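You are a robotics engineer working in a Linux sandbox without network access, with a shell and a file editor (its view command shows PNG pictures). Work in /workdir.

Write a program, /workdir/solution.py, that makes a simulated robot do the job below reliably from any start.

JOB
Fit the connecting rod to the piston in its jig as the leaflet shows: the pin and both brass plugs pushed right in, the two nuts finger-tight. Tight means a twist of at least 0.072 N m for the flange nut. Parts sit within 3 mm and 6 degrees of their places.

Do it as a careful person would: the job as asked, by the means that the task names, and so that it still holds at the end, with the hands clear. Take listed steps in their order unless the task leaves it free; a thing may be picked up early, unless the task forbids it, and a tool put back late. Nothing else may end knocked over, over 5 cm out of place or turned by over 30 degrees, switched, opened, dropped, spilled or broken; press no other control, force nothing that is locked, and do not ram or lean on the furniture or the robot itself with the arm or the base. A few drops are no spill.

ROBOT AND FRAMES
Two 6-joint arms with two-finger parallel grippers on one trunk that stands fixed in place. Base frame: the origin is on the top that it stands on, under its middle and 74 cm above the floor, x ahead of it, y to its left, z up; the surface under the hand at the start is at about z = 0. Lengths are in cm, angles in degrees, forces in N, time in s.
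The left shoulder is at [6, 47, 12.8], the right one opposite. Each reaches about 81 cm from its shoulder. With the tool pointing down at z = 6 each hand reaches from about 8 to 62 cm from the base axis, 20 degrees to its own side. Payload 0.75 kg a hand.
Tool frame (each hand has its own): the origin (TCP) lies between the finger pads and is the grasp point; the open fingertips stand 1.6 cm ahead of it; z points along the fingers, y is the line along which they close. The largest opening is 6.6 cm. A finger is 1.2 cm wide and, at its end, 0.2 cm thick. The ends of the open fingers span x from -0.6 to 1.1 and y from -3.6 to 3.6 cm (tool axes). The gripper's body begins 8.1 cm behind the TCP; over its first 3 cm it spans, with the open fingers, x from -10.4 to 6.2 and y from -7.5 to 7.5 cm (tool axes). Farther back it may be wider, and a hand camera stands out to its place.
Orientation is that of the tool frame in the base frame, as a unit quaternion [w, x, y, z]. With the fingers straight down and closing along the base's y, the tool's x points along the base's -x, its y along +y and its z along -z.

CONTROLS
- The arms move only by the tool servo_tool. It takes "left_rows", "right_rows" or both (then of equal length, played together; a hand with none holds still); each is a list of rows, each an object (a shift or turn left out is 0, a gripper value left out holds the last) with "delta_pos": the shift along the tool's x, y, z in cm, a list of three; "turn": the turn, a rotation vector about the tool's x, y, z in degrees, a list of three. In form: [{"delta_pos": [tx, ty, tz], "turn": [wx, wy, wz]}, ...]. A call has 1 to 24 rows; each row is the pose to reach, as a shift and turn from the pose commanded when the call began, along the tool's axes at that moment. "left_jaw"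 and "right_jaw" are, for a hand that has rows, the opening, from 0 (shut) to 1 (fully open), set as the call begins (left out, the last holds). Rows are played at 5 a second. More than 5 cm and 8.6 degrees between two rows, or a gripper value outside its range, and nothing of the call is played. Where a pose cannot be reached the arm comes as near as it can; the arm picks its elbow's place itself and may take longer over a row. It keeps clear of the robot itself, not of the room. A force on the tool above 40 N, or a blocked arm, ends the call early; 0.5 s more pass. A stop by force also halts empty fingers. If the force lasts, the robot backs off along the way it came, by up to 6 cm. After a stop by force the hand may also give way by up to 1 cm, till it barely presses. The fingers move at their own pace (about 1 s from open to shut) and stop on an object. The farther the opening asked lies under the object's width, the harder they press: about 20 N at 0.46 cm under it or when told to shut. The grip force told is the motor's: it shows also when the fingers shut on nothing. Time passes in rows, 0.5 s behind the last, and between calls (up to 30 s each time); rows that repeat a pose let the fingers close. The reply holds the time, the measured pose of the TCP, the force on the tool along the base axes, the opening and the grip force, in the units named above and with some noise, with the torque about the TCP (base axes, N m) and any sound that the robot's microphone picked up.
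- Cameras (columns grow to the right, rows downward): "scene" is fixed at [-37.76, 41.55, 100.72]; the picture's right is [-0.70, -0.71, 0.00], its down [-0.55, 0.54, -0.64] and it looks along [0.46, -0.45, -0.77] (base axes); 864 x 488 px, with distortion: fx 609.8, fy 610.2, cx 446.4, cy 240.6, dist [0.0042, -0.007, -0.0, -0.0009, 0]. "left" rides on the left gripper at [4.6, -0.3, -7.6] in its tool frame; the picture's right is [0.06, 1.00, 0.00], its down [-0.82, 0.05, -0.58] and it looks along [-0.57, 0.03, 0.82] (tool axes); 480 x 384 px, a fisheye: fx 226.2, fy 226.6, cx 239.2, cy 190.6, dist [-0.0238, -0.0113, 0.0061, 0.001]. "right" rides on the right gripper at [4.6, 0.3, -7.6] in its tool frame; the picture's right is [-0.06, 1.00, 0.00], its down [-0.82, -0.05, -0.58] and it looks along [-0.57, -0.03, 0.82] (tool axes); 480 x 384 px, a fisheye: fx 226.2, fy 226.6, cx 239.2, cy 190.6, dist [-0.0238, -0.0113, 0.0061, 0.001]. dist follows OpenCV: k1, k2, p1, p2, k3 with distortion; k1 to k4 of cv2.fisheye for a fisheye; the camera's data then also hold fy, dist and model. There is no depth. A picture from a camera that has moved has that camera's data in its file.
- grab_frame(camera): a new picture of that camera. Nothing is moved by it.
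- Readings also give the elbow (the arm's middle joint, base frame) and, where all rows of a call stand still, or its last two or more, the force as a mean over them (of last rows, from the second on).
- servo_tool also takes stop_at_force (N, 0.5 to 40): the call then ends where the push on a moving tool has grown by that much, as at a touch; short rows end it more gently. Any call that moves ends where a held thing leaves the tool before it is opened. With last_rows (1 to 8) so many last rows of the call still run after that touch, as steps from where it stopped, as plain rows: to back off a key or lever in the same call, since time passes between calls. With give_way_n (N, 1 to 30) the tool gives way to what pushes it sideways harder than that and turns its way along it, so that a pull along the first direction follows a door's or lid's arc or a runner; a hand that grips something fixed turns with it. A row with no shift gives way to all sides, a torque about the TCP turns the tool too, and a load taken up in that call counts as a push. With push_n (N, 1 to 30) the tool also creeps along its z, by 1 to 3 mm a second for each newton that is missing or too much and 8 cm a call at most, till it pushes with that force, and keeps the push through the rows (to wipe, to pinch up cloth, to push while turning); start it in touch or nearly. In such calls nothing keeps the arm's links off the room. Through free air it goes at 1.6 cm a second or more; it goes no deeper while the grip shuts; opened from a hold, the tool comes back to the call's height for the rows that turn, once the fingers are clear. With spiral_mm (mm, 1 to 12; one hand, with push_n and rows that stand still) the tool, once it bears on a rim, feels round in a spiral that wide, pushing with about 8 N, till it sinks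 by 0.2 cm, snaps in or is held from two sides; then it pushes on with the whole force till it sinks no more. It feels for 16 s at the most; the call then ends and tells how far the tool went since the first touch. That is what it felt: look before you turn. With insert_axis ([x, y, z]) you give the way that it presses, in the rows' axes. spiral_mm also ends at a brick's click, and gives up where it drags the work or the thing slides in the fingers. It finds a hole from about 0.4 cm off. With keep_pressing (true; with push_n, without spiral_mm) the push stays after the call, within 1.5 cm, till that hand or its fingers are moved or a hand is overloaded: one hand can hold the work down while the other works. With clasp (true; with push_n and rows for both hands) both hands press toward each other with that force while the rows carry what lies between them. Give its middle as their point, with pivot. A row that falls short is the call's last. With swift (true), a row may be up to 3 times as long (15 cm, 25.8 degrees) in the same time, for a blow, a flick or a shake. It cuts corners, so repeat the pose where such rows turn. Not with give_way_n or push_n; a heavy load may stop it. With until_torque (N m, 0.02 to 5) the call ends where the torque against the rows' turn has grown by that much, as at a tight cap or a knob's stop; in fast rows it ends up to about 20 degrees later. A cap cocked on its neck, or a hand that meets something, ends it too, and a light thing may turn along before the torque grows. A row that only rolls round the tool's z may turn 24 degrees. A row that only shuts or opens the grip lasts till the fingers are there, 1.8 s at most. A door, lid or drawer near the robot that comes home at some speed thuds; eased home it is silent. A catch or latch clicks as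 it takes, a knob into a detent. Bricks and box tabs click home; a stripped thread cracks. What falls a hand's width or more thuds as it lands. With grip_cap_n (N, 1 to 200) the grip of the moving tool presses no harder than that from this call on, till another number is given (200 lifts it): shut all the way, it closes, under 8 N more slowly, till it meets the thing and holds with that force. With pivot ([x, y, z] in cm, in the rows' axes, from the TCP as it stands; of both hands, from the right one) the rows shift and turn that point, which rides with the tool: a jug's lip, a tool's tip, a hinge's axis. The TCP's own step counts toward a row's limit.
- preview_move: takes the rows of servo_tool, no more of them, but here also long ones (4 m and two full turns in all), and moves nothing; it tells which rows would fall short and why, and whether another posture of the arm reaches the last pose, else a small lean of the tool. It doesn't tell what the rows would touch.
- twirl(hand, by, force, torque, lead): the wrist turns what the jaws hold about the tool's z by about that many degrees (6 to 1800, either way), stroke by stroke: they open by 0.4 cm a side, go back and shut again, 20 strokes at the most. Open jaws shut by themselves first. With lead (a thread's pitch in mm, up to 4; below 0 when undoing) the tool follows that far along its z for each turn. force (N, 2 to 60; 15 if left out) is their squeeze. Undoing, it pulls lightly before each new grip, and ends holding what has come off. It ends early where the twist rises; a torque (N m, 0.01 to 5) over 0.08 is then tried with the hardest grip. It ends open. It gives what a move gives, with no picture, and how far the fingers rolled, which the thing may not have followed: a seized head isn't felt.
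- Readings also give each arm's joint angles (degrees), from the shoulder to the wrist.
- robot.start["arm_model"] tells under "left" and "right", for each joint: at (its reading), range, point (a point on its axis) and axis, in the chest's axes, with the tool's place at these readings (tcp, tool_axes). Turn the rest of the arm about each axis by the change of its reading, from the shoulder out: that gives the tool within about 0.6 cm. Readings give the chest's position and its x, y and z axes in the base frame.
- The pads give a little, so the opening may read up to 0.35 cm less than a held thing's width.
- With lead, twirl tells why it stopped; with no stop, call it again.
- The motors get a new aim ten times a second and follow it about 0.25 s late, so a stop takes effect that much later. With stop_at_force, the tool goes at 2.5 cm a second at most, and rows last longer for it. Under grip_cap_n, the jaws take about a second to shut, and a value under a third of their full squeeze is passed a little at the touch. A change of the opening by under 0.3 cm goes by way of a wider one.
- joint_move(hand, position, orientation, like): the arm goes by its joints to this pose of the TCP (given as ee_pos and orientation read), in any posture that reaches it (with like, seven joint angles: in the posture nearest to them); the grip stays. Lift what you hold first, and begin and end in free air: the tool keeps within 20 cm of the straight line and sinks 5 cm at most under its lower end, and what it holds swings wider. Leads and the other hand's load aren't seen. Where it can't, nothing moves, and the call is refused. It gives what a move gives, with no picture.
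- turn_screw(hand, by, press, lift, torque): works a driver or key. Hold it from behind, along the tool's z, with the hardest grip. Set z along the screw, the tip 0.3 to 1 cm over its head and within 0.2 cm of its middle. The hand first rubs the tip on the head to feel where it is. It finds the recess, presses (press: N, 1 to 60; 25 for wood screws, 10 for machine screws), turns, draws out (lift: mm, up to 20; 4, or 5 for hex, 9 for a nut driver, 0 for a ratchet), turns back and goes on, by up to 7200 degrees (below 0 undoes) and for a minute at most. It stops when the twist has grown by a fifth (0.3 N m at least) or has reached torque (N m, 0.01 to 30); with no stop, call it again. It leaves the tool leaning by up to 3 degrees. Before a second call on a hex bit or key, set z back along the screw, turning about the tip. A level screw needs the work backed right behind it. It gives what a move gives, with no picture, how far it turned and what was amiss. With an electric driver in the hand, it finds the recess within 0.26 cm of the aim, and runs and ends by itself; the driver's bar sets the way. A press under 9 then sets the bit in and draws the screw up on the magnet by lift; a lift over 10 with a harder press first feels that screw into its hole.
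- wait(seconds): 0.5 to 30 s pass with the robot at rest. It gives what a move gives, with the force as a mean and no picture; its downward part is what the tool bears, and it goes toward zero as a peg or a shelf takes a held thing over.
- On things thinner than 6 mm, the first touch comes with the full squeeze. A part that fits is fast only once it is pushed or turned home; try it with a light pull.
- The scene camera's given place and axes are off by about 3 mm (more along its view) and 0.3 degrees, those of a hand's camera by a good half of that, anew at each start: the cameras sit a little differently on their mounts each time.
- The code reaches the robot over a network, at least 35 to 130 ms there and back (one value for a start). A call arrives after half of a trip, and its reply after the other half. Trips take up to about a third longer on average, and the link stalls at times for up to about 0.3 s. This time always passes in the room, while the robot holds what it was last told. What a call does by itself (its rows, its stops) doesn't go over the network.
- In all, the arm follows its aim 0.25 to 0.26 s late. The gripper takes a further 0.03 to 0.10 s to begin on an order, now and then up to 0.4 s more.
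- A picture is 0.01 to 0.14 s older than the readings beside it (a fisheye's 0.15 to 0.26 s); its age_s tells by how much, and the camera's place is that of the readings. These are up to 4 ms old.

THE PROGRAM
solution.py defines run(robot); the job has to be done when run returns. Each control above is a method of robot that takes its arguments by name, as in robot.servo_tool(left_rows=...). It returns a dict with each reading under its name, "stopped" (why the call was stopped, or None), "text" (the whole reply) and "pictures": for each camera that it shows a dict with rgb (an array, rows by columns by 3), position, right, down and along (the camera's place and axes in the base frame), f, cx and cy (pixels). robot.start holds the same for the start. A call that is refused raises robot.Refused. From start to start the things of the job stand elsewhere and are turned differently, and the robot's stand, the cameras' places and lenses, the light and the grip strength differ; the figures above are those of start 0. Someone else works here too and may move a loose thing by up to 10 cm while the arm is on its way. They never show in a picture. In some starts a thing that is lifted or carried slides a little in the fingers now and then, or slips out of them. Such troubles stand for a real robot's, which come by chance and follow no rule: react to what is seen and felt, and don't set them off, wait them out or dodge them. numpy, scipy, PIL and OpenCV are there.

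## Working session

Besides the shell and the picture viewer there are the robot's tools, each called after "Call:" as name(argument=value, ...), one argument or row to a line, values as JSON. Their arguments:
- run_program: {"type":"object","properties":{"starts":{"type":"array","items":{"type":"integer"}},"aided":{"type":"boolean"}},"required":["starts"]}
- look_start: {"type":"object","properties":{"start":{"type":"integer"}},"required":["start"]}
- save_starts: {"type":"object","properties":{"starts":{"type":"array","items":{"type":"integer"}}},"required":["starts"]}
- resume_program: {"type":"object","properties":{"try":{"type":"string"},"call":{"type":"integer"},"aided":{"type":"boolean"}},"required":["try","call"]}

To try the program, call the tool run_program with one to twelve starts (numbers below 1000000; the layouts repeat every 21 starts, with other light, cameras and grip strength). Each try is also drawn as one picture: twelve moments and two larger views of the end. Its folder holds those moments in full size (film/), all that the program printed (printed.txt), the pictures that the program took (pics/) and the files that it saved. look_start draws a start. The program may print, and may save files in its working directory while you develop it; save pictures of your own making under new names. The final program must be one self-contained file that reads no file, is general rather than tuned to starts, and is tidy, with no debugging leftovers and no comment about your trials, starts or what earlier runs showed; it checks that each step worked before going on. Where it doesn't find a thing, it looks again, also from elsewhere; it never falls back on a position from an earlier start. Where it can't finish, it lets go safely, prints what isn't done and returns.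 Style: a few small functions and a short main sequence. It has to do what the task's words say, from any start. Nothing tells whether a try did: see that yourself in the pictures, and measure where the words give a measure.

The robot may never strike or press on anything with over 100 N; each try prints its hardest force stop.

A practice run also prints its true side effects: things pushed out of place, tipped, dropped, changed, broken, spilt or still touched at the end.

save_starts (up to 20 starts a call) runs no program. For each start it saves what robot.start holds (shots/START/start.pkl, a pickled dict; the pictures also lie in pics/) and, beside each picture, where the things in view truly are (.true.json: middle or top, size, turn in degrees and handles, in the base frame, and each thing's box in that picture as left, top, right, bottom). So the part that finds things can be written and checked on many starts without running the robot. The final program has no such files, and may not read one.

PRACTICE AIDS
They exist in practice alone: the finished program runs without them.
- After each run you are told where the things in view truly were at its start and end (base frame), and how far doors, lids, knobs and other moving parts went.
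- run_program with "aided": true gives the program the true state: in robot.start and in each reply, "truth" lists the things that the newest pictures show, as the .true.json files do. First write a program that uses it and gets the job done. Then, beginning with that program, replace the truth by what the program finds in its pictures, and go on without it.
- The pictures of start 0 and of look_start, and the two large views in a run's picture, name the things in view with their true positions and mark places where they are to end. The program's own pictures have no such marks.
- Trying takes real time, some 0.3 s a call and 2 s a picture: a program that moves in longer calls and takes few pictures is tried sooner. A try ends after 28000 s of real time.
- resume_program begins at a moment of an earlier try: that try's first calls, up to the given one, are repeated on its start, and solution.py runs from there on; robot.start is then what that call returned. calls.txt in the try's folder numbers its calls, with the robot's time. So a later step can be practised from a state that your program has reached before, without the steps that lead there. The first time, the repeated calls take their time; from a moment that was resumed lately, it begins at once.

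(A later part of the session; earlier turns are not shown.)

Call:
run_program(
  starts=[210,211,212,213,214,215,216,217,218,219],
  aided=false,
)

```text
start 210: the program ran to its end; ended at 1553 s after 778 calls; force stops 0; side effects: none; picture: runs/047_start210/film.png
truly, at the start (base frame, cm): connecting rod middle [30.3, 6.0, 9.0], turned -74.0 degrees; gudgeon pin middle [2.8, 20.1, 0.8], turned -11.0 degrees; pin plug middle [9.9, 5.4, 0.7], turned 93.0 degrees; pin plug middle [11.6, 32.6, 0.7], turned 94.0 degrees; rod shell middle [17.4, 7.5, 0.8], turned 124.0 degrees; setting mandrel middle [17.0, -35.0, 1.7], turned -5.0 degrees; rod cap middle [13.5, -19.4, 1.1], turned -42.0 degrees; flange nut middle [2.8, -18.1, 0.5], turned 156.0 degrees; flange nut middle [20.1, -43.5, 0.5], turned -81.0 degrees; leaflet middle [41.9, -36.0, 13.3], turned -82.0 degrees; mandrel holder middle [22.1, -32.6, 1.1], turned -72.0 degrees; blue bench bin middle [59.0, 42.0, 3.8], turned -87.0 degrees; nut holder middle [9.0, -34.0, 0.9], turned -90.0 degrees; piston middle [16.0, -5.0, 7.1], turned -90.0 degrees; pin holder middle [15.6, 21.7, 1.1], turned -73.0 degrees
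truly, at the end (base frame, cm): connecting rod middle [16.0, -5.0, 13.3], turned -91.0 degrees; pin plug middle [16.0, -3.2, 7.2], turned 90.0 degrees; pin plug middle [16.0, -6.8, 7.2], turned -90.0 degrees; setting mandrel middle [16.0, -4.9, 17.2], turned 89.0 degrees; rod cap middle [16.0, -5.0, 18.3], turned -90.0 degrees; flange nut middle [13.4, -5.0, 19.9], turned -17.0 degrees; flange nut middle [18.5, -5.0, 19.9], turned -167.0 degrees; leaflet middle [41.9, -36.0, 13.3], turned -82.0 degrees; mandrel holder middle [22.1, -32.6, 1.1], turned -72.0 degrees; nut holder middle [9.0, -34.0, 0.9], turned -90.0 degrees; pin holder middle [15.6, 21.7, 1.1], turned -73.0 degrees; blue bench bin middle [59.0, 42.0, 3.8], turned -87.0 degrees
Trying again because the pin is no longer there.
Trying again because the pin has slipped out.
Trying again because the plug was not gripped well.

start 211: the program ran to its end; ended at 3050 s after 1254 calls; force stops 0; side effects: none; picture: runs/047_start211/film.png
truly, at the start (base frame, cm): connecting rod middle [8.6, -23.7, 9.0], turned 69.0 degrees; gudgeon pin middle [26.5, -33.4, 1.5], turned 164.0 degrees; pin plug middle [20.9, -20.2, 0.7], turned -173.0 degrees; pin plug middle [22.3, -40.8, 1.4], turned -41.0 degrees; rod shell middle [1.4, 18.3, 0.8], turned -136.0 degrees; setting mandrel middle [6.0, 26.2, 1.7], turned -113.0 degrees; rod cap middle [32.7, 9.7, 1.1], turned -51.0 degrees; flange nut middle [28.5, 21.5, 0.5], turned -33.0 degrees; flange nut middle [29.9, 25.3, 0.5], turned -97.0 degrees; nut holder middle [21.0, 19.0, 0.9], turned 90.0 degrees; piston middle [14.0, -10.0, 7.1], turned 90.0 degrees; mandrel holder middle [9.0, 14.0, 1.1], turned 90.0 degrees; pin holder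 middle [24.9, -36.3, 1.1], turned 53.0 degrees; rod holder middle [8.6, -23.7, 6.1], turned 69.0 degrees
truly, at the end (base frame, cm): connecting rod middle [14.0, -10.0, 13.3], turned -90.0 degrees; pin plug middle [14.0, -11.8, 7.2], turned -90.0 degrees; pin plug middle [14.0, -8.2, 7.2], turned 90.0 degrees; setting mandrel middle [14.0, -10.0, 17.2], turned -90.0 degrees; rod cap middle [13.9, -10.0, 18.3], turned -90.0 degrees; flange nut middle [16.5, -10.0, 19.9], turned -17.0 degrees; flange nut middle [11.4, -10.0, 19.9], turned -50.0 degrees; pin holder middle [24.6, -36.7, 1.1], turned 51.0 degrees; rod holder middle [8.5, -24.1, 6.1], turned 70.0 degrees; nut holder middle [21.0, 19.0, 0.9], turned 90.0 degrees
Trying again because the right arm was stopped: stopped in row 6 (right hand): the held thing left the tool; the commanded pose is now the measured one.
Trying again because the pin was not gripped well.
Trying again because the right arm was stopped: stopped in row 6 (right hand): the held thing left the tool; the commanded pose is now the measured one.
Trying again because the right arm was stopped: stopped in row 2 (right hand): the held thing left the tool; the commanded pose is now the measured one.
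Trying again because the right arm was stopped: stopped in row 15 (right hand): the held thing left the tool; the commanded pose is now the measured one.
Trying again because the right arm was stopped: stopped in row 3 (right hand): the held thing left the tool; the commanded pose is now the measured one.

start 212: the program ran to its end; ended at 1646 s after 838 calls; force stops 0; side effects: none; picture: runs/047_start212/film.png
truly, at the start (base frame, cm): connecting rod middle [-0.7, -26.0, 9.0], turned 115.0 degrees; gudgeon pin middle [29.4, -35.7, 0.8], turned -173.0 degrees; pin plug middle [28.5, -26.4, 0.7], turned -56.0 degrees; pin plug middle [31.7, -40.5, 0.7], turned 78.0 degrees; rod shell middle [9.7, -5.3, 1.8], turned -46.0 degrees; setting mandrel middle [19.9, -5.9, 2.7], turned 120.0 degrees; rod cap middle [21.3, 7.9, 1.1], turned -16.0 degrees; flange nut middle [30.8, 19.1, 0.5], turned -147.0 degrees; flange nut middle [15.0, 25.8, 0.5], turned 99.0 degrees; pin holder middle [22.0, -36.0, 1.1], turned 90.0 degrees; piston middle [14.0, -10.0, 7.1], turned 90.0 degrees; nut holder middle [21.0, 19.0, 0.9], turned 90.0 degrees
truly, at the end (base frame, cm): connecting rod middle [14.0, -10.0, 13.3], turned 90.0 degrees; pin plug middle [14.0, -11.9, 7.2], turned -90.0 degrees; pin plug middle [14.0, -8.3, 7.2], turned 90.0 degrees; setting mandrel middle [14.0, -9.9, 17.2], turned 90.0 degrees; rod cap middle [14.0, -10.0, 18.3], turned 90.0 degrees; flange nut middle [16.5, -10.0, 19.9], turned -140.0 degrees; flange nut middle [11.4, -10.0, 19.9], turned -79.0 degrees; pin holder middle [22.0, -36.0, 1.1], turned 90.0 degrees; nut holder middle [21.0, 19.0, 0.9], turned 90.0 degrees; rod holder middle [-0.5, -26.5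, 6.1], turned 115.0 degrees
Trying again because the right arm was stopped: stopped in row 20 (right hand): the held thing left the tool; the commanded pose is now the measured one.
Trying again because the right arm was stopped: stopped in row 24 (right hand): the held thing left the tool; the commanded pose is now the measured one.

start 213: the program ran to its end; ended at 1352 s after 699 calls; force stops 0; side effects: none; picture: runs/047_start213/film.png
truly, at the start (base frame, cm): connecting rod middle [22.9, 19.1, 9.0], turned -51.0 degrees; gudgeon pin middle [5.6, 24.6, 0.8], turned -88.0 degrees; pin plug middle [1.5, 17.6, 0.7], turned 107.0 degrees; pin plug middle [3.5, 34.0, 0.7], turned -147.0 degrees; rod shell middle [21.3, -11.7, 0.8], turned 52.0 degrees; setting mandrel middle [0.6, -18.4, 1.7], turned -157.0 degrees; rod cap middle [32.3, -6.1, 1.1], turned 177.0 degrees; flange nut middle [9.9, -19.2, 0.5], turned -29.0 degrees; flange nut middle [1.5, -25.2, 0.5], turned 124.0 degrees; leaflet middle [51.2, -21.1, 13.3], turned -98.0 degrees; rod holder middle [22.9, 19.1, 6.1], turned -51.0 degrees; piston middle [16.0, 0.0, 7.1], turned -90.0 degrees; mandrel holder middle [21.0, -24.0, 1.1], turned -90.0 degrees; nut holder middle [9.0, -29.0, 0.9], turned -90.0 degrees; pin holder middle [9.6, 24.7, 1.1], turned -87.0 degrees
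truly, at the end (base frame, cm): connecting rod middle [16.0, 0.0, 13.3], turned 90.0 degrees; pin plug middle [16.0, -1.8, 7.2], turned -90.0 degrees; pin plug middle [16.0, 1.8, 7.2], turned 90.0 degrees; setting mandrel middle [16.0, 0.0, 17.2], turned -90.0 degrees; rod cap middle [16.0, 0.0, 18.3], turned -91.0 degrees; flange nut middle [18.5, 0.0, 19.9], turned -48.0 degrees; flange nut middle [13.4, 0.0, 19.9], turned -18.0 degrees; mandrel holder middle [21.0, -24.0, 1.1], turned -90.0 degrees; nut holder middle [9.0, -29.0, 0.9], turned -90.0 degrees; rod holder middle [22.6, 19.5, 6.1], turned -50.0 degrees; pin holder middle [9.6, 24.7, 1.1], turned -87.0 degrees; leaflet middle [51.2, -21.1, 13.3], turned -98.0 degrees; blue bench bin middle [59.0, 47.0, 3.8], turned -87.0 degrees

start 214: the program ran to its end; ended at 1798 s after 905 calls; force stops 0; side effects: none; picture: runs/047_start214/film.png
truly, at the start (base frame, cm): connecting rod middle [28.3, 17.1, 9.0], turned -120.0 degrees; gudgeon pin middle [-6.2, 28.2, 0.8], turned 124.0 degrees; pin plug middle [9.1, 21.2, 0.7], turned -142.0 degrees; pin plug middle [-3.1, 34.7, 0.7], turned -112.0 degrees; rod shell middle [18.4, -12.6, 1.1], turned -93.0 degrees; setting mandrel middle [7.0, -32.6, 1.7], turned 28.0 degrees; rod cap middle [7.2, -15.3, 1.1], turned -65.0 degrees; flange nut middle [-7.7, -21.0, 0.5], turned 96.0 degrees; flange nut middle [9.8, -27.5, 0.5], turned -90.0 degrees; leaflet middle [34.4, -27.7, 13.3], turned -83.0 degrees; piston middle [11.0, 5.0, 7.1], turned -90.0 degrees; rod holder middle [28.3, 17.1, 6.1], turned -120.0 degrees; mandrel holder middle [16.0, -19.1, 1.1], turned -85.0 degrees; nut holder middle [4.0, -24.0, 0.9], turned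 -90.0 degrees
truly, at the end (base frame, cm): connecting rod middle [11.0, 5.0, 13.3], turned -90.0 degrees; pin plug middle [11.0, 6.9, 7.2], turned 91.0 degrees; pin plug middle [11.0, 3.3, 7.2], turned -90.0 degrees; setting mandrel middle [11.0, 5.0, 17.2], turned 90.0 degrees; rod cap middle [11.0, 5.0, 18.3], turned -90.0 degrees; flange nut middle [8.4, 5.0, 19.9], turned 103.0 degrees; flange nut middle [13.5, 5.0, 19.9], turned 102.0 degrees; leaflet middle [34.4, -27.7, 13.3], turned -83.0 degrees; blue bench bin middle [54.0, 52.0, 3.8], turned -87.0 degrees; rod holder middle [28.0, 17.4, 6.1], turned -120.0 degrees; pin holder middle [3.0, 31.0, 1.1], turned -90.0 degrees; mandrel holder middle [16.0, -19.1, 1.1], turned -85.0 degrees
Trying again because the left arm was stopped: stopped in row 6 (left hand): the held thing left the tool; the commanded pose is now the measured one.

start 215: the program ran to its end; ended at 1516 s after 761 calls; force stops 0; side effects: none; picture: runs/047_start215/film.png
truly, at the start (base frame, cm): connecting rod middle [33.5, 15.4, 9.0], turned -98.0 degrees; gudgeon pin middle [3.1, 25.1, 0.8], turned -36.0 degrees; pin plug middle [12.2, 10.9, 0.7], turned 37.0 degrees; pin plug middle [18.3, 35.6, 1.0], turned -11.0 degrees; rod shell middle [15.8, -19.7, 0.8], turned -90.0 degrees; setting mandrel middle [9.8, -12.7, 1.7], turned 122.0 degrees; rod cap middle [32.1, 4.1, 1.1], turned -34.0 degrees; flange nut middle [-0.5, -25.6, 0.5], turned -112.0 degrees; flange nut middle [3.5, -26.5, 0.5], turned 61.0 degrees; rod holder middle [33.5, 15.4, 6.1], turned -98.0 degrees; piston middle [16.0, 0.0, 7.1], turned -90.0 degrees; mandrel holder middle [21.0, -24.0, 1.1], turned -90.0 degrees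; leaflet middle [51.5, -17.0, 13.3], turned -94.0 degrees; pin holder middle [15.2, 30.4, 1.1], turned -74.0 degrees; nut holder middle [9.0, -29.0, 0.9], turned -90.0 degrees
truly, at the end (base frame, cm): connecting rod middle [16.0, 0.0, 13.3], turned -90.0 degrees; pin plug middle [16.0, 1.7, 7.2], turned 90.0 degrees; pin plug middle [16.0, -1.9, 7.2], turned -90.0 degrees; setting mandrel middle [16.0, 0.0, 17.2], turned 90.0 degrees; rod cap middle [16.0, 0.0, 18.3], turned -90.0 degrees; flange nut middle [18.6, 0.0, 19.9], turned 71.0 degrees; flange nut middle [13.5, 0.0, 19.9], turned 163.0 degrees; pin holder middle [15.2, 30.4, 1.1], turned -74.0 degrees; mandrel holder middle [21.0, -24.0, 1.1], turned -90.0 degrees; nut holder middle [9.0, -29.0, 0.9], turned -90.0 degrees; rod holder middle [33.3, 15.8, 6.1], turned -98.0 degrees; blue bench bin middle [59.0, 47.0, 3.8], turned -87.0 degrees
Trying again because the left arm was stopped: out of reach.
Trying again because the plug is no longer there.

start 216: the program ran to its end; ended at 1943 s after 1009 calls; force stops 0; side effects: none; picture: runs/047_start216/film.png
truly, at the start (base frame, cm): connecting rod middle [31.9, 16.9, 9.0], turned -61.0 degrees; gudgeon pin middle [1.8, 17.4, 0.8], turned 129.0 degrees; pin plug middle [12.1, 13.1, 0.7], turned -42.0 degrees; pin plug middle [14.3, 36.5, 0.7], turned 131.0 degrees; rod shell middle [7.5, -17.0, 0.8], turned -37.0 degrees; setting mandrel middle [18.4, -11.6, 1.7], turned -89.0 degrees; rod cap middle [22.6, -38.5, 1.1], turned -132.0 degrees; flange nut middle [12.1, -18.6, 0.5], turned 174.0 degrees; flange nut middle [13.5, -23.2, 0.5], turned 0.0 degrees; leaflet middle [49.5, -24.5, 13.3], turned -72.0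 degrees; blue bench bin middle [59.0, 47.0, 3.8], turned -87.0 degrees; mandrel holder middle [21.0, -24.0, 1.1], turned -90.0 degrees; nut holder middle [9.0, -29.0, 0.9], turned -90.0 degrees; rod holder middle [31.9, 16.9, 6.1], turned -61.0 degrees; pin holder middle [11.7, 25.5, 1.1], turned -98.0 degrees
truly, at the end (base frame, cm): connecting rod middle [16.0, 0.0, 13.3], turned -90.0 degrees; pin plug middle [16.0, 1.8, 7.2], turned 90.0 degrees; pin plug middle [16.0, -1.8, 7.2], turned -90.0 degrees; setting mandrel middle [16.0, 0.0, 17.2], turned -90.0 degrees; rod cap middle [15.9, 0.0, 18.3], turned 90.0 degrees; flange nut middle [13.4, 0.0, 19.9], turned -47.0 degrees; flange nut middle [18.5, 0.0, 19.9], turned 72.0 degrees; mandrel holder middle [21.0, -24.0, 1.1], turned -90.0 degrees; leaflet middle [49.5, -24.5, 13.3], turned -72.0 degrees; nut holder middle [9.0, -29.0, 0.9], turned -90.0 degrees; pin holder middle [11.7, 25.5, 1.1], turned -98.0 degrees; rod holder middle [31.6, 17.2, 6.1], turned -61.0 degrees; blue bench bin middle [59.0, 47.0, 3.8], turned -87.0 degrees
Trying again because the plug does not go in.
Trying again because the plug was not gripped well.
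Trying again because the plug has not stayed in the bore.

start 217: the program ran to its end; ended at 2078 s after 1055 calls; force stops 0; side effects: none; picture: runs/047_start217/film.png
truly, at the start (base frame, cm): connecting rod middle [25.0, 22.8, 9.0], turned -109.0 degrees; gudgeon pin middle [7.5, 20.6, 1.2], turned 146.0 degrees; pin plug middle [11.9, 9.5, 0.7], turned 33.0 degrees; pin plug middle [4.1, 29.9, 0.7], turned -168.0 degrees; rod shell middle [26.5, 10.5, 0.8], turned 25.0 degrees; setting mandrel middle [22.1, -11.7, 1.7], turned -16.0 degrees; rod cap middle [3.1, -15.6, 1.1], turned 140.0 degrees; flange nut middle [14.3, -26.4, 0.5], turned -1.0 degrees; flange nut middle [3.2, -30.9, 1.7], turned 64.0 degrees; rod holder middle [25.0, 22.8, 6.1], turned -109.0 degrees; leaflet middle [50.1, -23.1, 13.3], turned -72.0 degrees; piston middle [16.0, 0.0, 7.1], turned -90.0 degrees; mandrel holder middle [21.0, -24.0, 1.1], turned -90.0 degrees; pin holder middle [11.2, 20.3, 1.1], turned -102.0 degrees; nut holder middle [3.5, -27.3, 0.9], turned -126.0 degrees
truly, at the end (base frame, cm): connecting rod middle [16.0, 0.0, 13.3], turned 90.0 degrees; pin plug middle [16.0, -1.8, 7.2], turned -90.0 degrees; pin plug middle [16.0, 1.8, 7.2], turned 90.0 degrees; rod shell middle [10.3, -15.3, 0.9], turned -65.0 degrees; setting mandrel middle [16.0, 0.1, 17.0], turned 90.0 degrees; rod cap middle [16.0, 0.0, 18.3], turned -91.0 degrees; flange nut middle [18.5, 0.0, 19.9], turned 72.0 degrees; flange nut middle [13.4, 0.0, 19.9], turned 162.0 degrees; rod holder middle [24.7, 23.3, 6.1], turned -109.0 degrees; mandrel holder middle [21.0, -24.0, 1.1], turned -90.0 degrees; leaflet middle [50.1, -23.1, 13.3], turned -72.0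 degrees; nut holder middle [3.5, -27.3, 0.9], turned -126.0 degrees; pin holder middle [11.2, 20.3, 1.1], turned -102.0 degrees; blue bench bin middle [59.0, 47.0, 3.8], turned -87.0 degrees
Trying again because the mandrel does not go in.

start 218: the program ran to its end; ended at 1621 s after 842 calls; force stops 0; side effects: none; picture: runs/047_start218/film.png
truly, at the start (base frame, cm): connecting rod middle [4.7, -16.0, 9.0], turned 104.0 degrees; gudgeon pin middle [37.2, -24.8, 1.2], turned -161.0 degrees; pin plug middle [24.8, -18.9, 0.7], turned 73.0 degrees; pin plug middle [27.1, -43.4, 0.7], turned -175.0 degrees; rod shell middle [8.8, 25.0, 0.8], turned 63.0 degrees; setting mandrel middle [7.9, 11.2, 1.7], turned 66.0 degrees; rod cap middle [33.1, 37.3, 1.1], turned 148.0 degrees; flange nut middle [34.0, 21.6, 0.5], turned 25.0 degrees; flange nut middle [32.7, 26.4, 0.5], turned 1.0 degrees; piston middle [19.0, -5.0, 7.1], turned 90.0 degrees; nut holder middle [26.0, 24.0, 0.9], turned 90.0 degrees; pin holder middle [33.5, -28.7, 1.1], turned 90.0 degrees; rod holder middle [4.7, -16.0, 6.1], turned 104.0 degrees; mandrel holder middle [6.4, 20.7, 1.1], turned 120.0 degrees
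truly, at the end (base frame, cm): connecting rod middle [19.0, -5.0, 13.3], turned 90.0 degrees; pin plug middle [19.0, -6.7, 7.2], turned -90.0 degrees; pin plug middle [19.0, -3.1, 7.2], turned 90.0 degrees; setting mandrel middle [19.0, -5.0, 17.2], turned -90.0 degrees; rod cap middle [19.0, -5.0, 18.3], turned -90.0 degrees; flange nut middle [21.5, -5.0, 19.9], turned 14.0 degrees; flange nut middle [16.4, -5.0, 19.9], turned -168.0 degrees; pin holder middle [33.5, -28.7, 1.1], turned 90.0 degrees; nut holder middle [26.0, 24.0, 0.9], turned 90.0 degrees

start 219: the program ran to its end; ended at 1523 s after 802 calls; force stops 0; side effects: none; picture: runs/047_start219/film.png
truly, at the start (base frame, cm): connecting rod middle [34.3, 15.5, 9.0], turned -84.0 degrees; gudgeon pin middle [-0.1, 26.3, 0.8], turned 57.0 degrees; pin plug middle [4.4, 19.7, 0.7], turned -175.0 degrees; pin plug middle [15.5, 35.8, 0.7], turned 19.0 degrees; rod shell middle [23.0, 12.1, 0.8], turned -3.0 degrees; setting mandrel middle [27.4, -31.1, 1.7], turned 60.0 degrees; rod cap middle [33.4, 3.4, 1.1], turned -176.0 degrees; flange nut middle [5.6, -19.4, 0.5], turned -69.0 degrees; flange nut middle [1.1, -27.4, 0.5], turned 114.0 degrees; piston middle [16.0, 0.0, 7.1], turned -90.0 degrees; rod holder middle [34.3, 15.5, 6.1], turned -84.0 degrees; pin holder middle [13.2, 26.0, 1.1], turned -118.0 degrees; leaflet middle [45.2, -24.9, 13.3], turned -79.0 degrees; mandrel holder middle [21.0, -24.0, 1.1], turned -90.0 degrees; blue bench bin middle [59.0, 47.0, 3.8], turned -87.0 degrees; nut holder middle [9.0, -29.0, 0.9], turned -90.0 degrees
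truly, at the end (base frame, cm): connecting rod middle [16.0, 0.0, 13.3], turned 90.0 degrees; pin plug middle [16.0, 1.8, 7.2], turned 90.0 degrees; pin plug middle [16.0, -1.8, 7.2], turned -90.0 degrees; setting mandrel middle [16.0, 0.0, 17.2], turned 90.0 degrees; rod cap middle [16.0, 0.1, 18.3], turned -90.0 degrees; flange nut middle [18.5, 0.0, 19.9], turned 128.0 degrees; flange nut middle [13.4, 0.0, 19.9], turned -106.0 degrees; leaflet middle [45.2, -24.9, 13.3], turned -79.0 degrees; mandrel holder middle [21.0, -24.0, 1.1], turned -90.0 degrees; pin holder middle [13.2, 26.0, 1.1], turned -118.0 degrees; nut holder middle [9.0, -29.0, 0.9], turned -90.0 degrees; rod holder middle [34.1, 15.7, 6.1], turned -85.0 degrees
```

```bash
cd /workdir; cmp solution.py tmp/final_047.py && echo same; wc -l solution.py; ls runs | tail -15; ls runs/047_start217; ls runs/047_start217/film; ls runs/047_start217/pics | wc -l; cat runs/047_start217/printed.txt | head -50; cat t_end.py
```

```text
same
1660 solution.py
044_start207
044_start208
044_start209
045_start209
046_start209
047_start210
047_start211
047_start212
047_start213
047_start214
047_start215
047_start216
047_start217
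047_start218
047_start219
calls.txt
film
film.png
pics
printed.txt
solution.py
00_0s.png
01_51s.png
02_119s.png
03_178s.png
04_309s.png
05_482s.png
06_757s.png
07_988s.png
08_1222s.png
09_1434s.png
10_1767s.png
11_2078s.png
366
Trying again because the mandrel does not go in.
from offline import *
ims=[]
J={200:(19,-5),204:(14,0),205:(14,-10),207:(14,-10)}
for s in range(200,210):
    arms,pics=run_pictures(f'044_start{s}'); pics.sort(key=lambda p:int(p.file.split('/')[-1].split('_')[0])); c=np.array([*J.get(s,(16,0)),18.5])
    high=[p for p in pics if p.camera[2,3]>28 and norm(p.pixels(c)-p.centre)<110]; p=high[-1]
    im=cv2.resize(closeup(p,[p.pixels(c+lattice(-3.6,3.6,-3.6,3.6,-1,1,8))],300,6),(300,300)); cv2.putText(im,f'{s} -{len(pics)-pics.index(p)}',(5,20),0,.7,(0,255,255),2); ims.append(im)
cv2.imwrite('tmp/a.png',np.vstack([np.hstack(ims[:5]),np.hstack(ims[5:])]))
```

View /workdir/runs/047_start217/film.png

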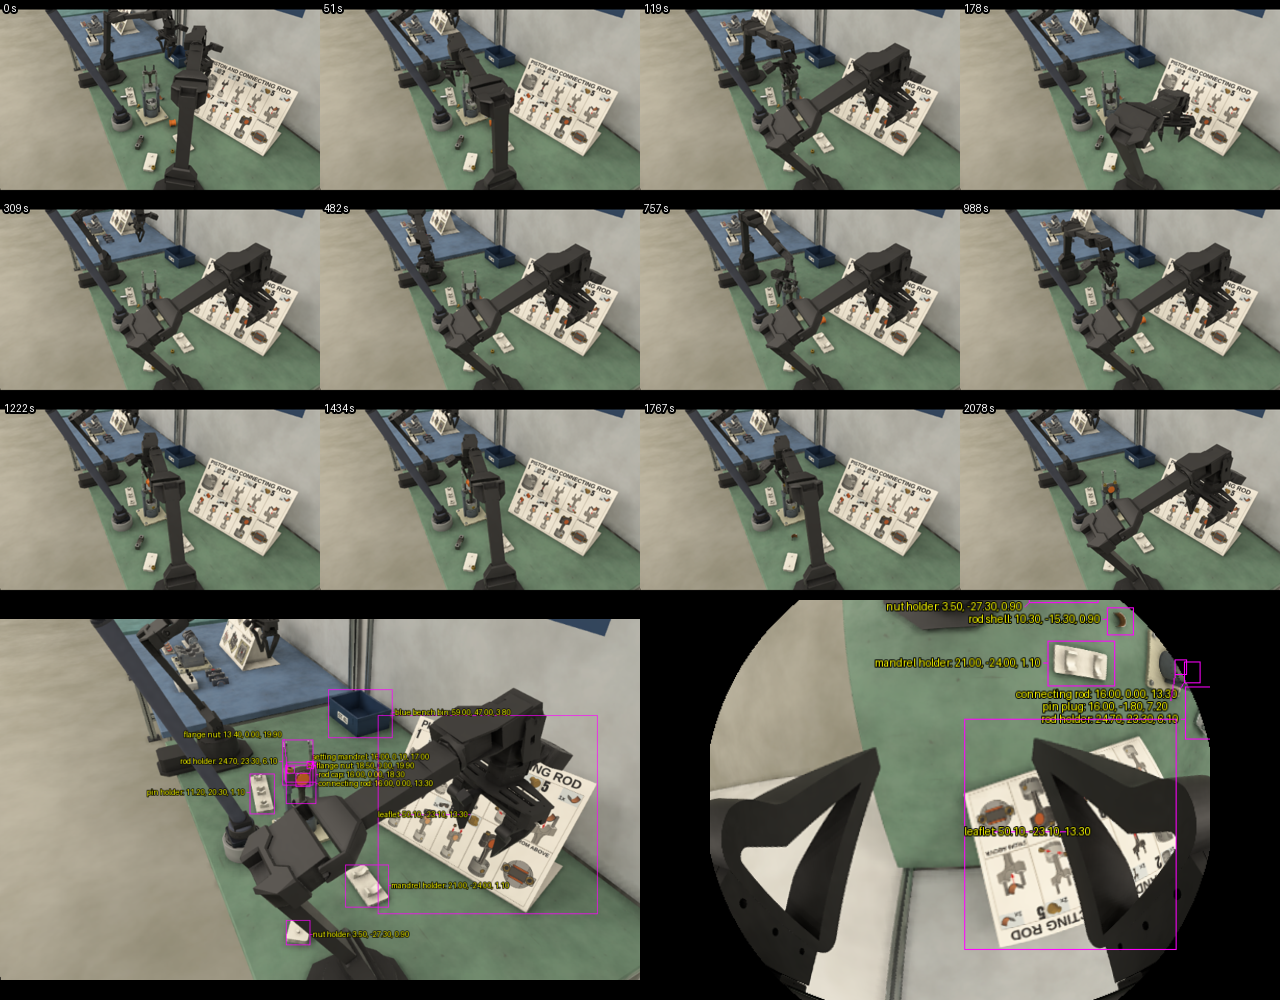

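```bash
cd /workdir; grep -n "^def \|^class \|    def " solution.py | sed -n 1,200p; wc -l runs/047_start217/calls.txt; ls runs/047_start217/pics | grep png | tr '\n' ' '
```

```text
18:class Trouble(Exception):
22:class Lost(Exception):
28:def axis_turn(axis, angle):
36:def Rx(angle):
40:def Ry(angle):
44:def Rz(angle):
48:def at(x=0.0, y=0.0, z=0.0):
52:def pose(six):
59:def six(T):
63:def apply(T, points):
67:def unit(v):
71:def heading(v):
75:def line(start, end, step=3.0):
82:def lattice(x0, x1, y0, y1, z0, z1, step=1.5):
95:def loft(loops, ends=True):
110:def circle(radius, z=0.0, sides=24):
115:def lathe(profile, sides=24, ends=True):
119:def tube(inner, outer, z0, z1):
123:def prism(outline, z0, z1):
127:def taper(*levels):
132:def box(x0, x1, y0, y1, z0, z1):
136:def plate(half_x, half_y, height, corner=0.6):
142:def arc(inner, outer, z0, z1, start, end):
147:def saddle(half, ys, lows, highs):
151:def moved(T, solids):
155:def paired(*solids):
159:def posts(foot, top):
166:class Shape:
169:    def __init__(self, solids, step=0.25):
187:def spindle(*profile, ends=True):
192:def piston_solids():
200:def jig_solids():
205:def rod_solids():
214:def cap_solids():
221:def finger_solids(gap):
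235:class Picture:
238:    def __init__(self, data, arm):
244:    def tool(self):
248:    def camera(self):
251:    def project(self, X):
257:    def pixels(self, points):
260:    def inside(self, pixels):
263:    def outline(self, shape, T, others=()):
275:    def silhouette(self, shape, T):
283:    def tones(self):
295:    def sample(self, image, points):
300:    def gradients(self):
304:    def edges_near(self, pixels, normals, reach):
319:    def edge_fields(self):
326:    def votes(self, shape, T, shifts, others):
346:def hidden(X, faces):
357:def search(pictures, shape, poses, shifts, others=()):
367:def robust_step(residuals, x, spread, scale):
378:def fit(pictures, shape, T, spread, reaches=(6, 4, 3, 2, 2), others=(), axes=None):
406:def find_mount(pictures):
416:    def pixels(x):
439:def forward(q):
445:def inverse(T):
458:class Arm:
461:    def __init__(self, robot, name):
469:    def reading(self):
474:    def joints(self):
478:    def gap(self):
482:    def force(self):
486:    def tool(self):
489:    def tool_at(self, q):
492:    def joints_for(self, T):
495:    def body(self, T, points):
501:    def drawn_in(self, T):
506:    def outward(self, T):
511:    def strain(self, T):
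522:    def aim(self):
526:    def play(self, steps, gap=None, **options):
541:    def follow(self, path, gap=None, **options):
547:    def roll(self, angle, **options):
551:    def move(self, T, step=3.0, hold=1, **options):
554:    def swing(self, start, end):
562:    def settle(self, T, point, way, tolerance=0.07, tries=5):
582:    def advance(self, T, point, way, force=9):
595:    def grip(self, gap, **options):
598:    def look(self):
607:class Calibration:
610:    def __init__(self, arms, jig):
614:    def residuals(self, x):
620:    def add(self, picture, T, score, information):
627:    def solve(self):
632:    def refine(self, pictures):
642:def sight(pictures, shape, guesses, count, spread=(2, 2, 2, 4, 4, 4)):
648:def view(target, azimuth, elevation, distance, off_centre=25):
663:def around(place, radius):
667:def cells(points):
672:def disc(radius):
676:def tops(solids):
688:def carve(pictures, ignored=None):
706:def plan_view(pictures, grid):
717:def likeness(tones, colour):
722:def patches(tones, grid, size, colour, count):
728:    def mean(image, mask):
754:def finger_points(gap):
760:def hand_points(gap):
764:def in_robot(points):
773:def penalty(depth):
777:class Room:
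780:    def __init__(self, heights, exact, floor=0):
784:    def depth(self, points):
789:    def cost(self, arm, T, points=HAND_BODY):
794:    def grip_cost(self, arm, T, gap):
806:    def route(self, arm, end, points):
808:        def leg(start, path):
813:        def ways_out(T):
832:    def views(self, arm, target, distances, count):
859:class Grip:
862:    def __init__(self, point, across, lean, width, reach=0.0, cost=0.0, roll=0, give=0.35):
868:class Part:
921:def stripes(pictures, part, T):
932:def colour_share(pictures, part, T):
948:def match(pictures, part, poses, shifts, spread, count=1, others=(), axes=at()):
955:def tilts(part, T, *angles):
961:def recognise(pictures, part, place):
977:class Station:
980:    def __init__(self, robot):
986:    def go(self, arm, T, gap=None, hold=0):
1000:    def park(self, arm):
1011:    def look(self, arm, T):
1015:    def survey(self):
1022:    def map(self):
1036:    def set_known(self, **solids):
1044:    def room_about(self, pictures, part, T):
1053:    def others(self, part):
1057:    def forget(self, part, T):
1062:    def calibrate(self):
1081:    def find_holder(self):
1093:    def inspect(self, target, distances, count=3):
1111:def clues(plan, grid, part, colour, count):
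1117:def spot(station, pictures, part, place):
1134:def likely_places(station, part):
1142:def comb(station, part, places):
1159:def examine(station, part, T, reach=0.8):
1172:def find(station, part, seat):
1205:class Seat:
1216:    def short(self, distance):
1220:def bench_seat(T):
1224:def best_seat(station, arm, hold, seats):
1226:    def cost(seat):
1233:def grips_at(room, arms, poses, grips):
1241:def free_places(station, part):
1248:class Planner:
1251:    def __init__(self, station, part, seats):
1257:    def choose(self, room, T, ranks):
1273:    def fetch(self, room, T):
1288:    def best_place(self, arm, grip, rank):
1300:    def onward(self, n, rank, k):
1306:class Load:
1309:    def __init__(self, arm, part, grip, pose):
1314:    def points(self):
1317:    def measure(self):
1336:def take(station, part, T, arm, grip, tool):
1363:def let_go(station, arm, gap):
1369:def put_down(station):
1377:def jig_offset(station, picture, bore):
1390:def insert(station, seats):
1421:def lay_aside(station):
1443:def carry(station, part, T, pictures, seats):
1454:def install(station, part, seats, finish):
1476:def sits(part, seat, T):
1482:def drop_in(station, part, seat, _):
1490:def bore_seats(jig, centre, sides, *distances):
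1495:def side_of(station, seat):
1499:def push_home(station, part, side):
1523:def push_in(station, part, seat, _):
1530:def fit_plug(station, side):
1534:def secure_plug(station, side):
1543:def top_seats(T, *distances, turns=HALVES, roll=None):
1547:def big_end(station):
1559:def hover(arm, target):
1568:def run_down(arm, foot, height):
1584:def tighten(arm, foot):
1598:def screw_on(station, part, seat, reached):
1623:def take_stock(station):
1633:def assemble(station):
1649:def run(robot):
1055 runs/047_start217/calls.txt
000_left.png 000_right.png 000_scene.png 002_left.png 005_left.png 007_left.png 009_left.png 013_right.png 015_right.png 018_right.png 020_right.png 024_left.png 027_left.png 029_left.png 032_left.png 036_right.png 038_right.png 041_right.png 043_right.png 047_left.png 051_left.png 055_left.png 067_left.png 072_left.png 096_left.png 099_left.png 103_right.png 106_right.png 108_right.png 1090_right.png 1092_right.png 1094_right.png 1105_right.png 1108_left.png 1119_left.png 112_right.png 114_right.png 117_right.png 119_right.png 122_right.png 125_right.png 129_right.png 132_right.png 136_left.png 140_left.png 142_left.png 146_left.png 148_left.png 152_left.png 156_left.png 158_left.png 160_left.png 162_left.png 165_right.png 167_right.png 170_right.png 172_right.png 177_left.png 179_left.png 183_left.png 186_left.png 189_left.png 191_left.png 194_left.png 206_left.png 209_left.png 226_left.png 242_left.png 244_left.png 247_left.png 249_left.png 252_left.png 264_left.png 267_left.png 281_left.png 299_left.png 309_left.png 314_right.png 316_right.png 319_right.png 323_left.png 325_left.png 327_left.png 332_right.png 335_right.png 337_right.png 340_left.png 342_left.png 344_left.png 346_left.png 349_right.png 351_right.png 353_right.png 355_right.png 359_right.png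 361_right.png 363_right.png 366_left.png 368_left.png 370_left.png 373_left.png 384_left.png 388_left.png 400_left.png 402_left.png 404_left.png 407_right.png 418_right.png 422_right.png 440_right.png 452_right.png 455_left.png 466_left.png 468_left.png 470_left.png 474_left.png 477_left.png 479_left.png 481_left.png 492_left.png 496_left.png 513_left.png 515_left.png 517_left.png 519_left.png 523_right.png 525_right.png 527_right.png 529_right.png 540_right.png 544_right.png 557_right.png 573_right.png 586_right.png 600_right.png 613_right.png 624_right.png 636_right.png 653_right.png 665_right.png 678_right.png 680_right.png 682_right.png 684_right.png 696_right.png 700_right.png 712_right.png 727_right.png 740_right.png 753_right.png 769_right.png 786_right.png 800_right.png 813_right.png 815_right.png 818_right.png 820_right.png 823_right.png 825_right.png 827_right.png 829_right.png 840_right.png 843_right.png 858_right.png 860_right.png 862_right.png 864_right.png 867_right.png 869_right.png 871_right.png 873_right.png 884_right.png 887_right.png 968_right.png 970_right.png 972_right.png 974_right.png 977_right.png 979_right.png 981_right.png 983_right.png 995_right.png 998_right.png 
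```

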